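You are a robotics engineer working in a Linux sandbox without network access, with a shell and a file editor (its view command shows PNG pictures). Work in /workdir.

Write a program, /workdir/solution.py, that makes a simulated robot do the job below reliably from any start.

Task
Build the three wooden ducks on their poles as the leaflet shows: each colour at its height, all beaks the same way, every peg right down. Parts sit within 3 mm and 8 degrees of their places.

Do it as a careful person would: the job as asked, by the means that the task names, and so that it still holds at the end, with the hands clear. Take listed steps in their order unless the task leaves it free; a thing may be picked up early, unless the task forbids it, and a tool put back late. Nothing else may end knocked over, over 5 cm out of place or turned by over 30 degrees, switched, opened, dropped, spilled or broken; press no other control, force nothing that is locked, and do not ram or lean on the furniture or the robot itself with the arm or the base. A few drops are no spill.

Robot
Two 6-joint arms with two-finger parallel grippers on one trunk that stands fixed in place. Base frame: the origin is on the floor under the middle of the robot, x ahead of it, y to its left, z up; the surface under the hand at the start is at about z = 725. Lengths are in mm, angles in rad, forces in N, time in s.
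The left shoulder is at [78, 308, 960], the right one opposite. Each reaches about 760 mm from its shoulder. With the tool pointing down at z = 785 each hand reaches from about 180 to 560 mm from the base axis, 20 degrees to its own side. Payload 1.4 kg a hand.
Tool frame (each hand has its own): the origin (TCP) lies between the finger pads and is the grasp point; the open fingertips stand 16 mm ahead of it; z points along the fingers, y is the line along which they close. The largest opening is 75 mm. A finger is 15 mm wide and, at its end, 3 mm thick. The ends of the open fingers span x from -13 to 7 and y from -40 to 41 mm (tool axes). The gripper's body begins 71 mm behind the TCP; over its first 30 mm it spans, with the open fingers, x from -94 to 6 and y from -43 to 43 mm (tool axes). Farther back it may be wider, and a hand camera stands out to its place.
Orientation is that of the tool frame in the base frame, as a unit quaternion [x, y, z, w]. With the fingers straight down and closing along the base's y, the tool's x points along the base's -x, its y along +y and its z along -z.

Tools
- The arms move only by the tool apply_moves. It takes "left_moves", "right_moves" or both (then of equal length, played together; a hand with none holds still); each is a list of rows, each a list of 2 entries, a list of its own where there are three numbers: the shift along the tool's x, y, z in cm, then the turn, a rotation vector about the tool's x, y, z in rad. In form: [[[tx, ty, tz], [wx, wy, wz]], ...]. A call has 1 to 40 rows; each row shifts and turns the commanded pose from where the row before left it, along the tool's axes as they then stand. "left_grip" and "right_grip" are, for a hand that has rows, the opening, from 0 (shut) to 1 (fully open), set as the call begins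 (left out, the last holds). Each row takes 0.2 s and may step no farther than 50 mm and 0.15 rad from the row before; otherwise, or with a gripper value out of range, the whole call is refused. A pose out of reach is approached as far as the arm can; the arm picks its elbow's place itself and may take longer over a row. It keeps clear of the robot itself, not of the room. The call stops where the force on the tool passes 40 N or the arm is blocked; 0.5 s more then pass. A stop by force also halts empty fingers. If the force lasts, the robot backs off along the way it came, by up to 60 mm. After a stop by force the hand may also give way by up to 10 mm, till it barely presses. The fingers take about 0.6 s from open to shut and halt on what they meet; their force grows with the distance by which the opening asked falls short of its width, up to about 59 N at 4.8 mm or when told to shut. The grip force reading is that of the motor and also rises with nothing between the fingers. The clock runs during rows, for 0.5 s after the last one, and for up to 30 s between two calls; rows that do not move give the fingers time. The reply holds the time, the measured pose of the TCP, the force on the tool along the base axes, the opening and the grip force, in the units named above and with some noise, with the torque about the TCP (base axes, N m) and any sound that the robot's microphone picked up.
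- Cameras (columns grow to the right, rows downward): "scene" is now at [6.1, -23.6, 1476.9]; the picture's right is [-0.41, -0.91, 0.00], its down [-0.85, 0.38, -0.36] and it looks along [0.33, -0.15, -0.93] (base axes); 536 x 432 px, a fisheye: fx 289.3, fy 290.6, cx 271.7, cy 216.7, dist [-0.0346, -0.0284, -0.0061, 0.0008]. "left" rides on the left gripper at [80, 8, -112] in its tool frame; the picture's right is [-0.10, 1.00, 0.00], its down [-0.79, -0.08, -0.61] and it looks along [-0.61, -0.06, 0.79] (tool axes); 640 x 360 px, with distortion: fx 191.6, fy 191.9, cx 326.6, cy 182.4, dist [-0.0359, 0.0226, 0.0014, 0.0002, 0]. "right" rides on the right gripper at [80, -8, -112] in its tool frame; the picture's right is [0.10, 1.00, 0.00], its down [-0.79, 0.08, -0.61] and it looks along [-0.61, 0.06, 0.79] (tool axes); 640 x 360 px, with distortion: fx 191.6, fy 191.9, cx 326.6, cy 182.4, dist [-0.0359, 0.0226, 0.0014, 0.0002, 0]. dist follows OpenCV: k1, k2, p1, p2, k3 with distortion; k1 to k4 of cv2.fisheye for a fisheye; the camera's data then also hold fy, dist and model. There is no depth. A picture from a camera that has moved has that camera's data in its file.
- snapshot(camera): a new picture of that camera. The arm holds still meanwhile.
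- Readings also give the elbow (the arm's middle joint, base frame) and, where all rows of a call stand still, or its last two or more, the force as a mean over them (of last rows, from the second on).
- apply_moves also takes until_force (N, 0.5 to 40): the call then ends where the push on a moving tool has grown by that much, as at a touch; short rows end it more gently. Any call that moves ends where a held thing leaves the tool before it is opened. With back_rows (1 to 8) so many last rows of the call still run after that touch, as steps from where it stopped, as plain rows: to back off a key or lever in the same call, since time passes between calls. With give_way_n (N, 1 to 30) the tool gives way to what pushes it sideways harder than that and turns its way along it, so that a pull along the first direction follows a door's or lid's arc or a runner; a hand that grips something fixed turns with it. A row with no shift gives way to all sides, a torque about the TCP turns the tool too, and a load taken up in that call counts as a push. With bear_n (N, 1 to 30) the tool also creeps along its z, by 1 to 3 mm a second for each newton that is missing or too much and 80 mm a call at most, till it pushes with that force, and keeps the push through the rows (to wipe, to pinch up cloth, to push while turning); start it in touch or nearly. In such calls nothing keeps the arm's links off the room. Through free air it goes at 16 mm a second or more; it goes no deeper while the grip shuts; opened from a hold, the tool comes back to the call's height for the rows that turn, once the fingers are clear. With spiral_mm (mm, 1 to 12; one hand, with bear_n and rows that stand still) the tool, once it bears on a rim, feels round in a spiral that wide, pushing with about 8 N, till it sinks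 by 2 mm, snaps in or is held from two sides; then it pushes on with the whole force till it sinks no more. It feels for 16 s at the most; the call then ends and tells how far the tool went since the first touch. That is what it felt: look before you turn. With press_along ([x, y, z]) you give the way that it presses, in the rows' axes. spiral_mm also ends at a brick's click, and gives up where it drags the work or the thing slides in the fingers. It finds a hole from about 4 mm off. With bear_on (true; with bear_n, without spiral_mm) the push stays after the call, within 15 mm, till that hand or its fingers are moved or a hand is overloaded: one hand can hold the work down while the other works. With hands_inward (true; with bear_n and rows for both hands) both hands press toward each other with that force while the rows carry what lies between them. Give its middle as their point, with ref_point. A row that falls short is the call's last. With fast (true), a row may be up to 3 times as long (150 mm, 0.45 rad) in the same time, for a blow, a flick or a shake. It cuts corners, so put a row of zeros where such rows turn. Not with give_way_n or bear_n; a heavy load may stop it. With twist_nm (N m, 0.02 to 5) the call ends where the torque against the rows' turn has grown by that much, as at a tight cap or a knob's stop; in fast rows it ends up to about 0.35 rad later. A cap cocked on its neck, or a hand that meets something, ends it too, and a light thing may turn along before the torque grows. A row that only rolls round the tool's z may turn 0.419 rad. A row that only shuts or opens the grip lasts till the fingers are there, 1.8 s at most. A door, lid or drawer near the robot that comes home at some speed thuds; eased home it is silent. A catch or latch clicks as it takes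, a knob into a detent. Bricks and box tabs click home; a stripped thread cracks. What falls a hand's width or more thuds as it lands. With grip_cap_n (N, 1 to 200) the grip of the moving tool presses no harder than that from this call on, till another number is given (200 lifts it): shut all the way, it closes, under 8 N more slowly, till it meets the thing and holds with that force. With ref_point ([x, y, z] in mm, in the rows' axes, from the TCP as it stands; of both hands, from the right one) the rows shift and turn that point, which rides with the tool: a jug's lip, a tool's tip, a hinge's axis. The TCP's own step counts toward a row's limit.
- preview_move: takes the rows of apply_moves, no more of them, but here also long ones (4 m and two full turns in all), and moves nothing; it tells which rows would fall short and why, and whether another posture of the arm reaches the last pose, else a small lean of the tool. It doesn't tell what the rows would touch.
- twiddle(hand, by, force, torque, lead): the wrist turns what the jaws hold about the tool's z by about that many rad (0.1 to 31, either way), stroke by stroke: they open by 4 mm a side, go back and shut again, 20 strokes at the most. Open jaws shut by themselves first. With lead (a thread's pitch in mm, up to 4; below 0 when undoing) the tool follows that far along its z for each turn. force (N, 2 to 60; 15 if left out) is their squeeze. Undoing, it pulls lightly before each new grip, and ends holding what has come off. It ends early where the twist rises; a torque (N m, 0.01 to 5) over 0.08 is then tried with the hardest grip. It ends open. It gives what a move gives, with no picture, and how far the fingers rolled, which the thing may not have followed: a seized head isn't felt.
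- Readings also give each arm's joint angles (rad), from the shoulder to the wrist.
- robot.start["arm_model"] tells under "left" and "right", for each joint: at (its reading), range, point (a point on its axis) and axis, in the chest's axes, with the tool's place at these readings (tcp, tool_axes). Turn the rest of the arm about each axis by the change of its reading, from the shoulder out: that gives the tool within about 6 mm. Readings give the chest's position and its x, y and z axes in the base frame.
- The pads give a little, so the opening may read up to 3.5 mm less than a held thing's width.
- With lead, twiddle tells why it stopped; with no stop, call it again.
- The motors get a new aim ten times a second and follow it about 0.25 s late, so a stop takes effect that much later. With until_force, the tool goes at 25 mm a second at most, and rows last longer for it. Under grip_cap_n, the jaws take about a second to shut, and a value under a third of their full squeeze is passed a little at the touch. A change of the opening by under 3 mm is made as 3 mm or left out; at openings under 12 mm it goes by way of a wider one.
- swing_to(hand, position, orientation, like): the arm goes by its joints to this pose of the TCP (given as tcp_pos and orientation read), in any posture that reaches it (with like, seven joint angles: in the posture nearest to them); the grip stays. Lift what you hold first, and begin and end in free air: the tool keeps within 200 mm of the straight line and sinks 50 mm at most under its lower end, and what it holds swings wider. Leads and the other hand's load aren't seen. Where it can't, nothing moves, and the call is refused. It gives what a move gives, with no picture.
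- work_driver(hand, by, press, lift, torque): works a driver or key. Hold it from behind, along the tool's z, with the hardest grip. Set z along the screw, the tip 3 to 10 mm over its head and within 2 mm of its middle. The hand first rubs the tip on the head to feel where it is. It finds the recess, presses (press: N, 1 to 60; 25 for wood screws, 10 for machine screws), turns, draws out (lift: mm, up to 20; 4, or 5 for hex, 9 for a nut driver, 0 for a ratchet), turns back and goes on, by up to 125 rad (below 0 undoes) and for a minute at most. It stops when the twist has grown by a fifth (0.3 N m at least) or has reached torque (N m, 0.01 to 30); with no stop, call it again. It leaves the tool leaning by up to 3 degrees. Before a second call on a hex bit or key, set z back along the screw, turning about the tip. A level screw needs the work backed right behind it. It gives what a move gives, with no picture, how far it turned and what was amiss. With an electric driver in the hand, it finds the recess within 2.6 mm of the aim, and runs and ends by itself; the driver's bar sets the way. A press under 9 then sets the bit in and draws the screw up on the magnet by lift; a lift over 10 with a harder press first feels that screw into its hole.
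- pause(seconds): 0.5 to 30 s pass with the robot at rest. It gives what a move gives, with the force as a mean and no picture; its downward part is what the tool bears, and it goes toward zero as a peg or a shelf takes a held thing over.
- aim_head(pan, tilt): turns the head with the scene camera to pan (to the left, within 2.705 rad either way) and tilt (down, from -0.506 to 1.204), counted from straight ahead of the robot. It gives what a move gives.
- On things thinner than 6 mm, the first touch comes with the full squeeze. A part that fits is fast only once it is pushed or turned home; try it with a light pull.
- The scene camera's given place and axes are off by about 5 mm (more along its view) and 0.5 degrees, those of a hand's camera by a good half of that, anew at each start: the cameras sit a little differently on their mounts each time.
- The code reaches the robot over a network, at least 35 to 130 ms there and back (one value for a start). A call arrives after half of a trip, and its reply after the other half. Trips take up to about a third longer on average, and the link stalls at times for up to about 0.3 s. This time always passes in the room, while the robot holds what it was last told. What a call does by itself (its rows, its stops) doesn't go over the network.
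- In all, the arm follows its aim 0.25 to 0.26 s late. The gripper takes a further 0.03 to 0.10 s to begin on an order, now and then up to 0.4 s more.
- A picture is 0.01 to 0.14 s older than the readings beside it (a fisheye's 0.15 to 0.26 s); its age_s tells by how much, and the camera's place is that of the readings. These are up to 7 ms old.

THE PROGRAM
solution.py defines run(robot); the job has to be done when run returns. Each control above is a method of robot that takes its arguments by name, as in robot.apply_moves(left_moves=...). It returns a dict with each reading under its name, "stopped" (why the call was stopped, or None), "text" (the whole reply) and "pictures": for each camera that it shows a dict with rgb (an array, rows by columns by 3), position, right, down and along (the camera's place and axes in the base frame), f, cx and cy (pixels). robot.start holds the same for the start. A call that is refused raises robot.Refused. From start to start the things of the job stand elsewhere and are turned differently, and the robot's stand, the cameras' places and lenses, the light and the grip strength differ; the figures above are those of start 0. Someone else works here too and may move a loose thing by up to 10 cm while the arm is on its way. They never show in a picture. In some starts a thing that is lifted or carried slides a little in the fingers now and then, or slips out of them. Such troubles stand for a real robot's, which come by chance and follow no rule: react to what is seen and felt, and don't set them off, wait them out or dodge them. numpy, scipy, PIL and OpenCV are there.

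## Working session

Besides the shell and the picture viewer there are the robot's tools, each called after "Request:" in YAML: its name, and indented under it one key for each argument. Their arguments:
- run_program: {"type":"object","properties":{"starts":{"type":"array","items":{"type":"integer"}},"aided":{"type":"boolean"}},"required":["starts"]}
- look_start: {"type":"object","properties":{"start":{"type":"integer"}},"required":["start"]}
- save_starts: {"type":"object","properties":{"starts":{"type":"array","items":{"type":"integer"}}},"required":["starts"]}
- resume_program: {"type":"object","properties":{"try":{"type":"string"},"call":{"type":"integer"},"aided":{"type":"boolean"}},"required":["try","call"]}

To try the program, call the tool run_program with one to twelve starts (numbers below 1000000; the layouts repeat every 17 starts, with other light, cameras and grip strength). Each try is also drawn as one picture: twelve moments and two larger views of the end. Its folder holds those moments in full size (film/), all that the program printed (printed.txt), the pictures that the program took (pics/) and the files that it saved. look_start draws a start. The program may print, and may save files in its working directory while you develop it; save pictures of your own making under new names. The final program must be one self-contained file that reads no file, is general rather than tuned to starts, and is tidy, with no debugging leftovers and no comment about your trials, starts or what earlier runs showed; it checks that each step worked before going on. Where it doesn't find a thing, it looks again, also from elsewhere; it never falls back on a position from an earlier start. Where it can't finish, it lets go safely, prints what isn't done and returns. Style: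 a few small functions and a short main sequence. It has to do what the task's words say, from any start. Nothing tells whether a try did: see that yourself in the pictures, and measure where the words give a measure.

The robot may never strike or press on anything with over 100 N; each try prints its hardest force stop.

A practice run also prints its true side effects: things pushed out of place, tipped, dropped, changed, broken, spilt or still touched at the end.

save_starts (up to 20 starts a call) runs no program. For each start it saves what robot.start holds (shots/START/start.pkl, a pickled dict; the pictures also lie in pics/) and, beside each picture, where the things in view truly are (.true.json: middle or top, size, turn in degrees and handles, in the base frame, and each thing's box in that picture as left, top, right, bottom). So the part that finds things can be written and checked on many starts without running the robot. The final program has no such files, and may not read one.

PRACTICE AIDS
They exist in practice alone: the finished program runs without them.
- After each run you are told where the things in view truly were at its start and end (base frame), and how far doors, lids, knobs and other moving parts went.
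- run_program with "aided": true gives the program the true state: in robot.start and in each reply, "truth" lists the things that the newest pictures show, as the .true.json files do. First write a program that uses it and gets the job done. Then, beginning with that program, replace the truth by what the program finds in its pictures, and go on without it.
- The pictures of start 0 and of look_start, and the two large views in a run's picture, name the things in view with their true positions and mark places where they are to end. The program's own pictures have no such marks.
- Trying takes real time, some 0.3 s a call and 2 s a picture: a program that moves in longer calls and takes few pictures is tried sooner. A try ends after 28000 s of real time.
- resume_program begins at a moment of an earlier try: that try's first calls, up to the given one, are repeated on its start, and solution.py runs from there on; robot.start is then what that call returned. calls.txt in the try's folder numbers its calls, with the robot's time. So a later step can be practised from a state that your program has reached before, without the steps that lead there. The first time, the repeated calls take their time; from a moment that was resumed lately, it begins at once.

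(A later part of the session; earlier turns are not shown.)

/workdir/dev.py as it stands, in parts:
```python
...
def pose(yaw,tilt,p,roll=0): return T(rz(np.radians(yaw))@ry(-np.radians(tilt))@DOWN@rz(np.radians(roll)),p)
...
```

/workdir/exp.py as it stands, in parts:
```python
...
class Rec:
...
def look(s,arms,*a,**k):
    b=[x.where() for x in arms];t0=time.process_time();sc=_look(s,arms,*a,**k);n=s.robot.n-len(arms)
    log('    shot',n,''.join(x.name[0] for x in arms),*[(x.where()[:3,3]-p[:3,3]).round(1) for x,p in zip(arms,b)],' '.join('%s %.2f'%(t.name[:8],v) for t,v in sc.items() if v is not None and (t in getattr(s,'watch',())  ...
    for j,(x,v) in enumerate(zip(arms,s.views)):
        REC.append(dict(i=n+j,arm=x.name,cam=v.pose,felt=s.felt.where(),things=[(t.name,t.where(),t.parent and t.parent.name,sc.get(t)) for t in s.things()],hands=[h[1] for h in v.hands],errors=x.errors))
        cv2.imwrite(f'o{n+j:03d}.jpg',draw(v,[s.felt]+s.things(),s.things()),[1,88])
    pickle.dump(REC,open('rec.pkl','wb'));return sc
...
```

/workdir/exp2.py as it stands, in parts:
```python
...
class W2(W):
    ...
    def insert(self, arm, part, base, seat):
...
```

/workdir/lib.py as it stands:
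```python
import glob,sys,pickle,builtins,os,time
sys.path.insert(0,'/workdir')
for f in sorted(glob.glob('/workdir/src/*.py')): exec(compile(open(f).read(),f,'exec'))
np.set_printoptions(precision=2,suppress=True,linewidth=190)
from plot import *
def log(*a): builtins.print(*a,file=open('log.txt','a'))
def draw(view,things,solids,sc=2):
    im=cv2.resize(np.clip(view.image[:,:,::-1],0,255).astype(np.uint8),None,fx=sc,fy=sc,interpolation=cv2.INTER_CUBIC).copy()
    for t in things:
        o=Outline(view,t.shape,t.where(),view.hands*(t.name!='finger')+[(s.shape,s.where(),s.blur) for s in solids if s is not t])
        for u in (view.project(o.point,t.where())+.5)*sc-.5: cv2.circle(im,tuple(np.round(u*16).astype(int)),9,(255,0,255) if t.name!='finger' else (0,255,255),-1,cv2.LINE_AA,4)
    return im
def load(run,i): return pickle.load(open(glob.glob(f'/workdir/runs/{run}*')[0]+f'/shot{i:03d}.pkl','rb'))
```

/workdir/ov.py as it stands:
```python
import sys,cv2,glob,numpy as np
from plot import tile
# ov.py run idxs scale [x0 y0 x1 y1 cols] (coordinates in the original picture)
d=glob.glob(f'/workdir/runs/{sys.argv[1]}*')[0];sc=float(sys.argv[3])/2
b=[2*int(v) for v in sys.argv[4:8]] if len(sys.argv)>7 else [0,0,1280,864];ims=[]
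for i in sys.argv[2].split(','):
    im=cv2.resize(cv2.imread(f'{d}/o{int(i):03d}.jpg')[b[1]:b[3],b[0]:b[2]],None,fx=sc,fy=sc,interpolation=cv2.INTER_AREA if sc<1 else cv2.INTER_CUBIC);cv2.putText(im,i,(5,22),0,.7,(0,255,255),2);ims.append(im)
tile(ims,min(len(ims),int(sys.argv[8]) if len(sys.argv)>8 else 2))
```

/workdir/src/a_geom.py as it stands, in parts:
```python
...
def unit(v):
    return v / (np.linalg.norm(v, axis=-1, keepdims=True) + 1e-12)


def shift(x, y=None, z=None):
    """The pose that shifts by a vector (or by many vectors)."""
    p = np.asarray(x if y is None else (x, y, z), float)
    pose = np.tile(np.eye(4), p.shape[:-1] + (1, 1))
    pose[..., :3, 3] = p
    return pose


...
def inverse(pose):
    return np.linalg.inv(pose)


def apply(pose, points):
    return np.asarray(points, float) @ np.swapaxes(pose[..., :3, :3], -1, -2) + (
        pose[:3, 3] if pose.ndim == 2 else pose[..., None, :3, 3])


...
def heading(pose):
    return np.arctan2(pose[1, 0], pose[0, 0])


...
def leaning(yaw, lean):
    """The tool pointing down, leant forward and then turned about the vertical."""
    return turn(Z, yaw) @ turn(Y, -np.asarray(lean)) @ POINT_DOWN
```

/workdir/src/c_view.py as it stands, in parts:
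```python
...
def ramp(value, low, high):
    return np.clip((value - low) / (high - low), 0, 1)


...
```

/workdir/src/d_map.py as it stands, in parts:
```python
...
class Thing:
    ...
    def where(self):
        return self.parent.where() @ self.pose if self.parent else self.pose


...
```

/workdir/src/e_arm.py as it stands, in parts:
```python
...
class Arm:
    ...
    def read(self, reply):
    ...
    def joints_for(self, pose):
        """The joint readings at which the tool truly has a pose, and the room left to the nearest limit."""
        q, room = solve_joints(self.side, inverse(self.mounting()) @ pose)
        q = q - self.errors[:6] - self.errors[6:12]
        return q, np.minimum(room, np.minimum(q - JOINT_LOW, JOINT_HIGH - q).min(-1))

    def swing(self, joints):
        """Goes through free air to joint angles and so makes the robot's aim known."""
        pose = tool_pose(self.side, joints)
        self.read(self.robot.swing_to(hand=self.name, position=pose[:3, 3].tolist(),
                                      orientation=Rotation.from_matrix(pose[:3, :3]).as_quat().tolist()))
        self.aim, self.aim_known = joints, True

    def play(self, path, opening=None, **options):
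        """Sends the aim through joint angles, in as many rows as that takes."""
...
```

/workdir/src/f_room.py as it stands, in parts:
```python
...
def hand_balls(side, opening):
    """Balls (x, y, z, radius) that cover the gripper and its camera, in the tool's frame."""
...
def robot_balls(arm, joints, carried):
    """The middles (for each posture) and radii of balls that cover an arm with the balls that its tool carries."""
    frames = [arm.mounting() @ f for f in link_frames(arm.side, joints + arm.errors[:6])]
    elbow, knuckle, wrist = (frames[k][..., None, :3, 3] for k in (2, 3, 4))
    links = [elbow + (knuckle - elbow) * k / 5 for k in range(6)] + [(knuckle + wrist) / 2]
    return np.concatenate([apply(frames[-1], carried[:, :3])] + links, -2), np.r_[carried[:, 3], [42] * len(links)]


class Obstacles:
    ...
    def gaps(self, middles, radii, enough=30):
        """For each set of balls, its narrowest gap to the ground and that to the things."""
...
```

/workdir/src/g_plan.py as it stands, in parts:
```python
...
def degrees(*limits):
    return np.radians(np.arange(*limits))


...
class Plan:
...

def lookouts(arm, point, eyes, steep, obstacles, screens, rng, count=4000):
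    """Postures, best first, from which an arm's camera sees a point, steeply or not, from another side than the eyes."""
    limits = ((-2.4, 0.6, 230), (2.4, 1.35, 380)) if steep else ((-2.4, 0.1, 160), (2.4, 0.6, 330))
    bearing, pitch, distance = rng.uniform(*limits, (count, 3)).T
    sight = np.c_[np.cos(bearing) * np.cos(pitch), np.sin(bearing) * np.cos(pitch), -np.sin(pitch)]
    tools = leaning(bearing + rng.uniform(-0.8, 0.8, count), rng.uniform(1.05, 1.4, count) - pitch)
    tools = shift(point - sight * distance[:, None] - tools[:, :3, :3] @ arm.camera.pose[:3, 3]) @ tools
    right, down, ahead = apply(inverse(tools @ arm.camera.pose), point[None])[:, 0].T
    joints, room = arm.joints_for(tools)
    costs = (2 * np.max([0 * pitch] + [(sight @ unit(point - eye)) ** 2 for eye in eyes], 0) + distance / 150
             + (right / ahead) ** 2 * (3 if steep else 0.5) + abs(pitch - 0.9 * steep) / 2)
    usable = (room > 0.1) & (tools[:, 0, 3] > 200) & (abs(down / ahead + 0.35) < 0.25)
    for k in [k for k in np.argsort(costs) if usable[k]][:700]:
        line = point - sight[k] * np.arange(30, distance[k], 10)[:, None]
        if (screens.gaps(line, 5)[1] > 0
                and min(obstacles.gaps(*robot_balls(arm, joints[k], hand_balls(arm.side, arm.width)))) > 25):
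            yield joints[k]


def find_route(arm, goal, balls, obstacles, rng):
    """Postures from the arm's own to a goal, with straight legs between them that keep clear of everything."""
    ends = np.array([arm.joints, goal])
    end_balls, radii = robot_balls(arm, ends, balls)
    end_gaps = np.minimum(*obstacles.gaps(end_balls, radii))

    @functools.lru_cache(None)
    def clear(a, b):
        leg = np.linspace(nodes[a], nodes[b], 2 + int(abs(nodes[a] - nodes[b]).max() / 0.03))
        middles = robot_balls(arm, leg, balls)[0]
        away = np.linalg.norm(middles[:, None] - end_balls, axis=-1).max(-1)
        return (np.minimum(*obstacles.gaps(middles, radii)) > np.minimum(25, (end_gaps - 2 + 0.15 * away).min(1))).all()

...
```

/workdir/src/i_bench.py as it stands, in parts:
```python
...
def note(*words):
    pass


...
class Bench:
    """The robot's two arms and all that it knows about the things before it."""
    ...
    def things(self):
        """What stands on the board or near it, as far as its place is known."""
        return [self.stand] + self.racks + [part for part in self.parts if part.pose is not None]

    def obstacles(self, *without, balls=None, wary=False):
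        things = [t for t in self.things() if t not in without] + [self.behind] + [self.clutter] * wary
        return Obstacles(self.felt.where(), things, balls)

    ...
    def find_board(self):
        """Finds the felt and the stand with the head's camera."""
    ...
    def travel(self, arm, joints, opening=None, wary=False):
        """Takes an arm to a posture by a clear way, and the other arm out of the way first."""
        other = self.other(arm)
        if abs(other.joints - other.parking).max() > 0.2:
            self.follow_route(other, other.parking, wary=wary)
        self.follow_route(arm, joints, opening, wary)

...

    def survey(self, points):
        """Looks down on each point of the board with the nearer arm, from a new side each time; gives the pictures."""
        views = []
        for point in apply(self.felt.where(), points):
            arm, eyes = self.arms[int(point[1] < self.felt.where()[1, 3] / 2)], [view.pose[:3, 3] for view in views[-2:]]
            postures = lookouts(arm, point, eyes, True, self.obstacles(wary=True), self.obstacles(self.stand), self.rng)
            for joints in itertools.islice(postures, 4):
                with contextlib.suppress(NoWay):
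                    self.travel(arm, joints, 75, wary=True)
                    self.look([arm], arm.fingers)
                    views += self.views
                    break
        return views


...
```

View /workdir/v/a.png

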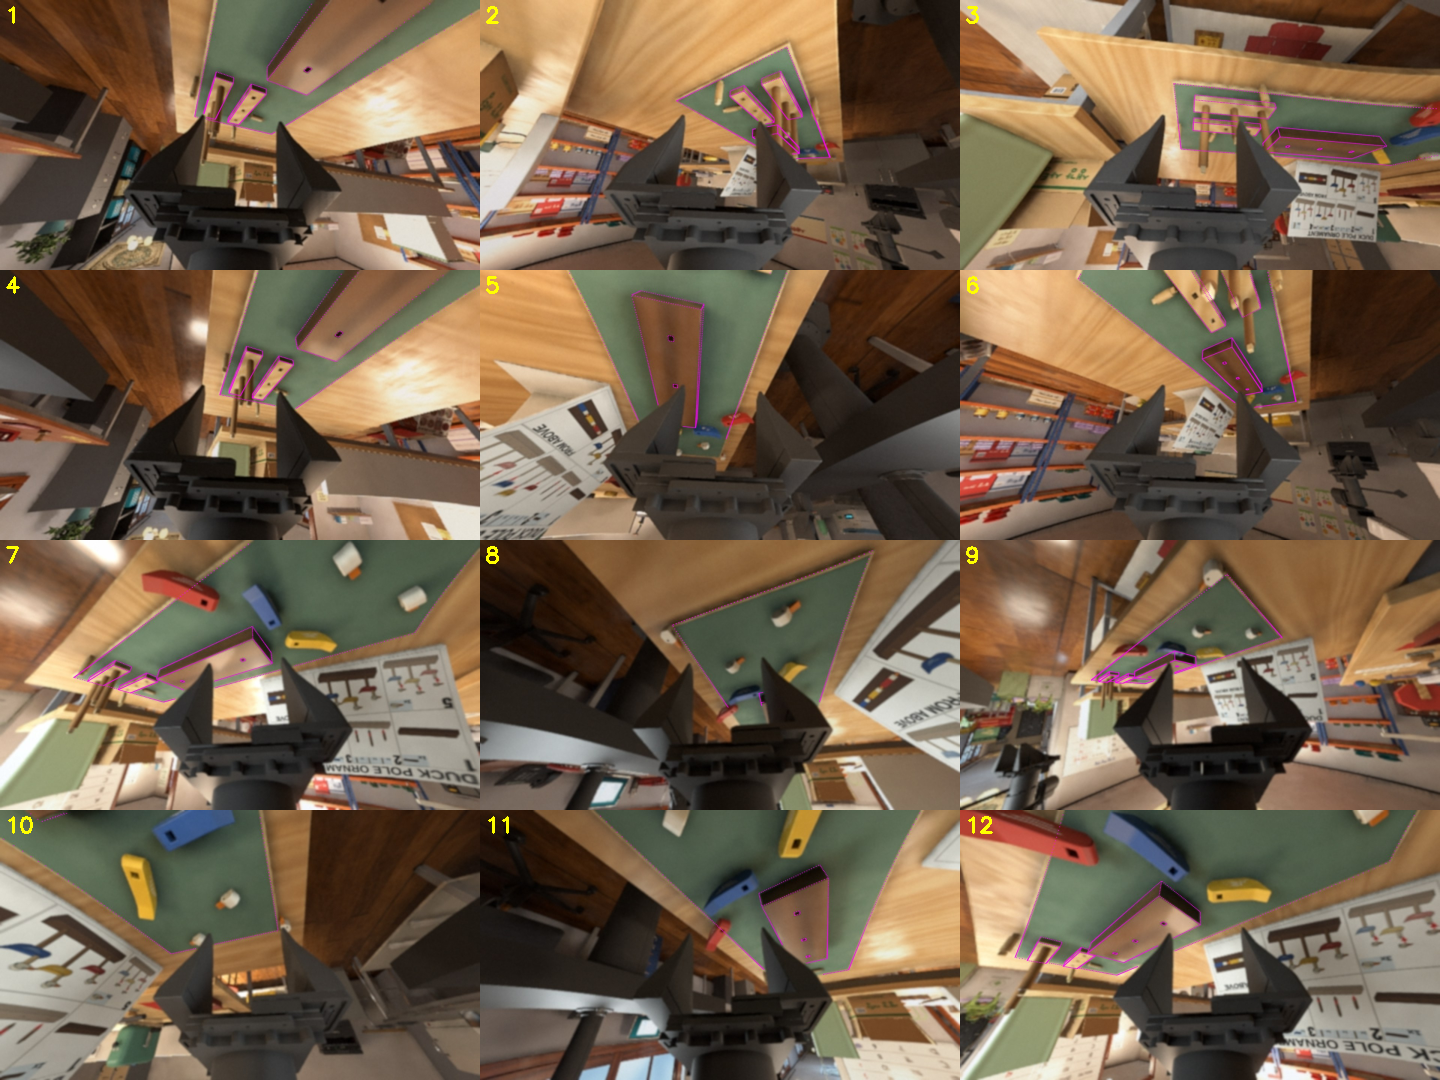

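```bash
cd /workdir; python3 - <<'E'
s=open('src/g_plan.py').read()
a=s.index("def lookouts(");b=s.index("def find_route(")
s=s[:a]+'''def lookouts(arm, point, eye, obstacles, screens, rng, count=4000):
    """Postures, best first, from which an arm's camera sees a point from the side, across the sight of another eye."""
    bearing, pitch, distance = rng.uniform((-2.4, 0.1, 160), (2.4, 0.6, 330), (count, 3)).T
    sight = np.c_[np.cos(bearing) * np.cos(pitch), np.sin(bearing) * np.cos(pitch), -np.sin(pitch)]
    tools = leaning(bearing + rng.uniform(-0.8, 0.8, count), rng.uniform(1.05, 1.4, count) - pitch)
    tools = shift(point - sight * distance[:, None] - tools[:, :3, :3] @ arm.camera.pose[:3, 3]) @ tools
    right, down, ahead = apply(inverse(tools @ arm.camera.pose), point[None])[:, 0].T
    joints, room = arm.joints_for(tools)
    costs = 2 * (sight @ unit(point - eye)) ** 2 + distance / 150 + (right / ahead) ** 2 / 2 + pitch / 2
    usable = (room > 0.1) & (tools[:, 0, 3] > 200) & (abs(down / ahead + 0.35) < 0.25)
    for k in [k for k in np.argsort(costs) if usable[k]][:700]:
        line = point - sight[k] * np.arange(30, distance[k], 10)[:, None]
        if screens.gaps(line, 5)[1] > 0 and is_free(arm, joints[k], obstacles):
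            yield joints[k]


def is_free(arm, joints, obstacles):
    return min(obstacles.gaps(*robot_balls(arm, joints, hand_balls(arm.side, 75)))) > 25


def clarity(cameras, points):
    """How well hand cameras at these poses would show points from above, past their own fingers (0 to 1)."""
    right, down, ahead = np.moveaxis(apply(inverse(cameras), points), -1, 0)
    sight = points - cameras[..., None, :3, 3]
    distance = np.linalg.norm(sight, axis=-1)
    free = (abs(right) < 1.45 * ahead) & (down > -0.8 * ahead) & (down < np.where(abs(right) > ahead, 0.6, -0.25) * ahead)
    return free * ramp(distance + ahead, 900, 400) * ramp(-sight[..., 2] / distance, 0.3, 0.7)


def overlooks(arm, points, needs, eyes, obstacles, rng, count=5000):
    """Postures, best first, from which an arm's camera shows the points that need it most, away from earlier eyes."""
    x, y, z, yaw, lean = rng.uniform((220, -100, 830, -1.8, -0.5), (620, 560, 1020, 1.8, 0.7), (count, 5)).T
    tools = shift(np.c_[x, arm.side * y, z]) @ leaning(yaw, lean)
    joints, room = arm.joints_for(tools)
    joints, cameras = joints[room > 0.1], tools[room > 0.1] @ arm.camera.pose
    gains = clarity(cameras, points) @ needs * ramp(cdist(cameras[:, :3, 3], [0 * X] + eyes).min(1), 0, 120)
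    return (joints[k] for k in np.argsort(-gains) if is_free(arm, joints[k], obstacles))


'''+s[b:]
open('src/g_plan.py','w').write(s)
s=open('src/i_bench.py').read()
a=s.index("    def survey(")
s=s[:a]+'''    def survey(self, points, counts, wary=True):
        """Looks down on points of the room, so many times with each arm and from a new side each time; gives the pictures."""
        views, seen = [], np.zeros(len(points))
        for arm, count in zip(self.arms, counts):
            for _ in range(count):
                needs = np.exp(-seen) * (1 + 3 * ramp(arm.side * points[:, 1], -50, 50))
                postures = overlooks(arm, points, needs, [v.pose[:3, 3] for v in views], self.obstacles(wary=wary), self.rng)
                for joints in itertools.islice(postures, 4):
                    with contextlib.suppress(NoWay):
                        self.travel(arm, joints, 75, wary)
                        self.look([arm], arm.fingers)
                        views += self.views
                        blockers = [(t.shape, t.where(), 0) for t in self.things()]
                        seen += clarity(views[-1].pose, points) * views[-1].clear(points, blockers)
                        break
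        note("seen", np.percentile(seen, (0, 5, 25, 50, 100)))
        return views


GROUND = box(np.arange(-195, 126, 30), np.arange(-450, 451, 30), [10])
'''
open('src/i_bench.py','w').write(s)
E
cat > solution.py <<'E'
import sys;sys.path.insert(0,'/workdir')
from exp import *
def run(robot):
    b=Bench(Rec(robot))
    for a in b.arms: a.swing(a.joints);a.play([a.parking])
    b.find_board();log(b.felt.pose[:3,3],np.degrees(heading(b.felt.pose)),b.stand.pose[:3,3],np.degrees(heading(b.stand.pose)))
    g=GROUND[STAND.distance(GROUND-10*X)>0]
    v=b.survey(apply(b.felt.where(),g),(6,6));log(len(v),b.felt.pose[:3,3],np.degrees(heading(b.felt.pose)),b.stand.pose[:3,3],np.degrees(heading(b.stand.pose)))
    for a in b.arms: b.travel(a,a.parking)
E
```

```text
(no output)
```

Request:
run_program:
  starts: [20]
  aided: true

```text
start 20: the program ran to its end; ended at 69 s after 35 calls; force stops 0; side effects: none; picture: runs/026_start20/film.png
truly, at the start (base frame, mm): short pole middle [450.0, -395.0, 783.0], turned -90.0 degrees; red duck body middle [403.0, -10.0, 750.0], turned -147.0 degrees; duck neck middle [399.0, -352.0, 753.0], turned 12.0 degrees; duck head middle [487.0, 177.0, 743.0], turned -158.0 degrees; long pole middle [450.0, -455.0, 813.0], turned -90.0 degrees; yellow duck body middle [590.0, 113.0, 750.0], turned 57.0 degrees; duck neck middle [540.0, -517.0, 762.0], turned 103.0 degrees; duck head middle [591.0, 256.0, 743.0], turned -159.0 degrees; middle pole middle [450.0, -335.0, 798.0], turned -90.0 degrees; blue duck body middle [479.0, 68.0, 750.0], turned -177.0 degrees; duck neck middle [577.0, -424.0, 741.0], turned 82.0 degrees; duck head middle [395.0, 272.0, 734.0], turned 94.0 degrees
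truly, at the end (base frame, mm): short pole middle [450.0, -395.0, 783.0], turned -90.0 degrees; red duck body middle [403.0, -10.0, 750.0], turned -147.0 degrees; duck neck middle [399.0, -352.0, 753.0], turned 12.0 degrees; duck head middle [487.0, 177.0, 743.0], turned -158.0 degrees; long pole middle [450.0, -455.0, 813.0], turned -90.0 degrees; yellow duck body middle [590.0, 113.0, 750.0], turned 57.0 degrees; duck neck middle [540.0, -517.0, 762.0], turned 103.0 degrees; duck head middle [591.0, 256.0, 743.0], turned -159.0 degrees; middle pole middle [450.0, -335.0, 798.0], turned -90.0 degrees; blue duck body middle [479.0, 68.0, 750.0], turned -177.0 degrees; duck neck middle [577.0, -424.0, 741.0], turned 82.0 degrees; duck head middle [395.0, 272.0, 734.0], turned 94.0 degrees
truly, parts that move: ginger sweet carton back flap turns from 0 (shut) to 108 (open) degrees: 106 at the start, 106 to 106 on the way, 106 at the end
```

```bash
cd /workdir; cat runs/026*/log.txt; python3 ov.py 026 1,2,3,4,5,6,7,8,9,10,11,12 0.75 0 0 640 360 3
```

```text
[ 561.98 -103.36  734.  ] -0.07103706189505621 [ 573.77 -103.57  734.  ] 0.07111117319579272
    shot 1 l [ 9.1 12.3 10.9] felt 0.90 stand 0.86 t 0.4
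    shot 2 l [-1.3  0.5 -1. ] felt 0.94 stand 0.85 t 0.2
    shot 3 l [ 0.3 -3.  -2.3] felt 0.99 stand 0.70 t 0.2
    shot 4 l [ 0.9 -1.   0.6] felt 0.95 stand 0.69 t 0.2
    shot 5 l [-0.7  0.8 -1.8] felt 0.91 stand 0.91 t 0.3
    shot 6 l [-2.3 -1.1 -1.6] felt 0.93 stand 0.62 t 0.3
    shot 7 r [ 9.5 13.1  2.1] felt 0.95 stand 0.76 t 0.3
    shot 8 r [-3.4  5.2 -2.5] felt 0.92 stand 0.82 t 0.3
    shot 9 r [0.1 1.5 0. ] felt 0.96 stand 0.72 t 0.2
    shot 10 r [0.4 0.4 0.1] felt 0.94 stand 0.71 t 0.3
    shot 11 r [ 0.5 -2.5  0.1] felt 0.96 stand 0.80 t 0.2
    shot 12 r [ 0.7 -0.8 -0.5] felt 0.85 t 0.2
seen [0.   0.07 0.89 1.55 3.41]
12 [ 562.04 -103.76  734.  ] 0.015332075137022977 [ 572.18 -104.33  734.  ] -0.04287473765165092
```

View /workdir/v/a.png

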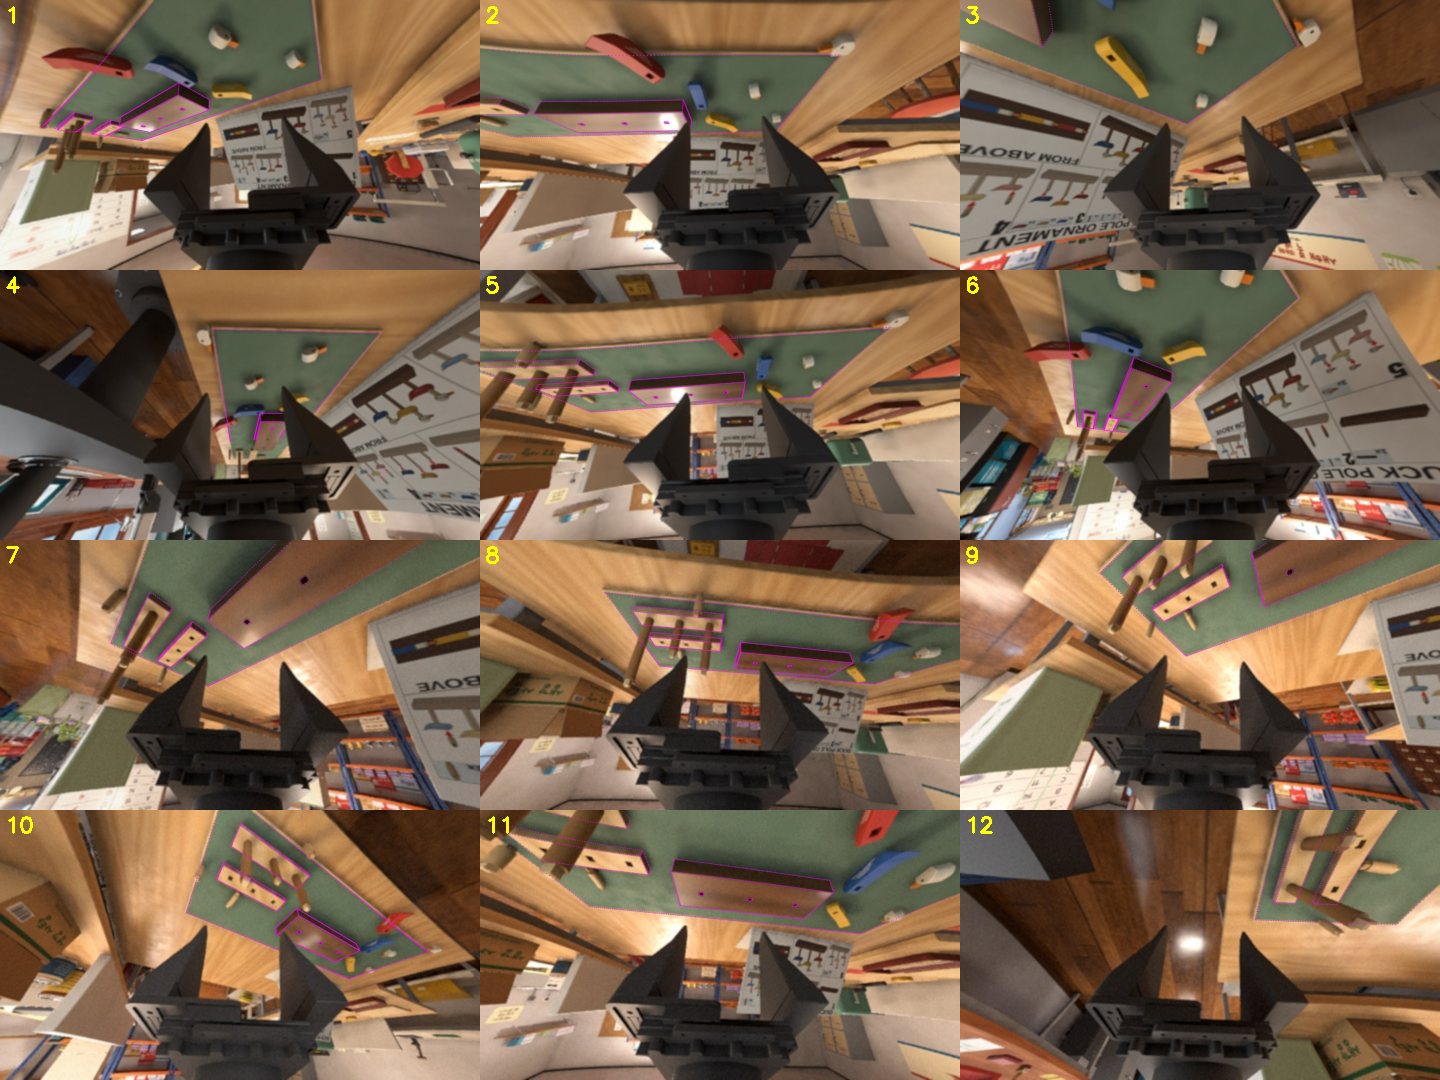

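```bash
cd /workdir; sed -i 's/(6,6))/(6,8))/' solution.py
```

```text
(no output)
```

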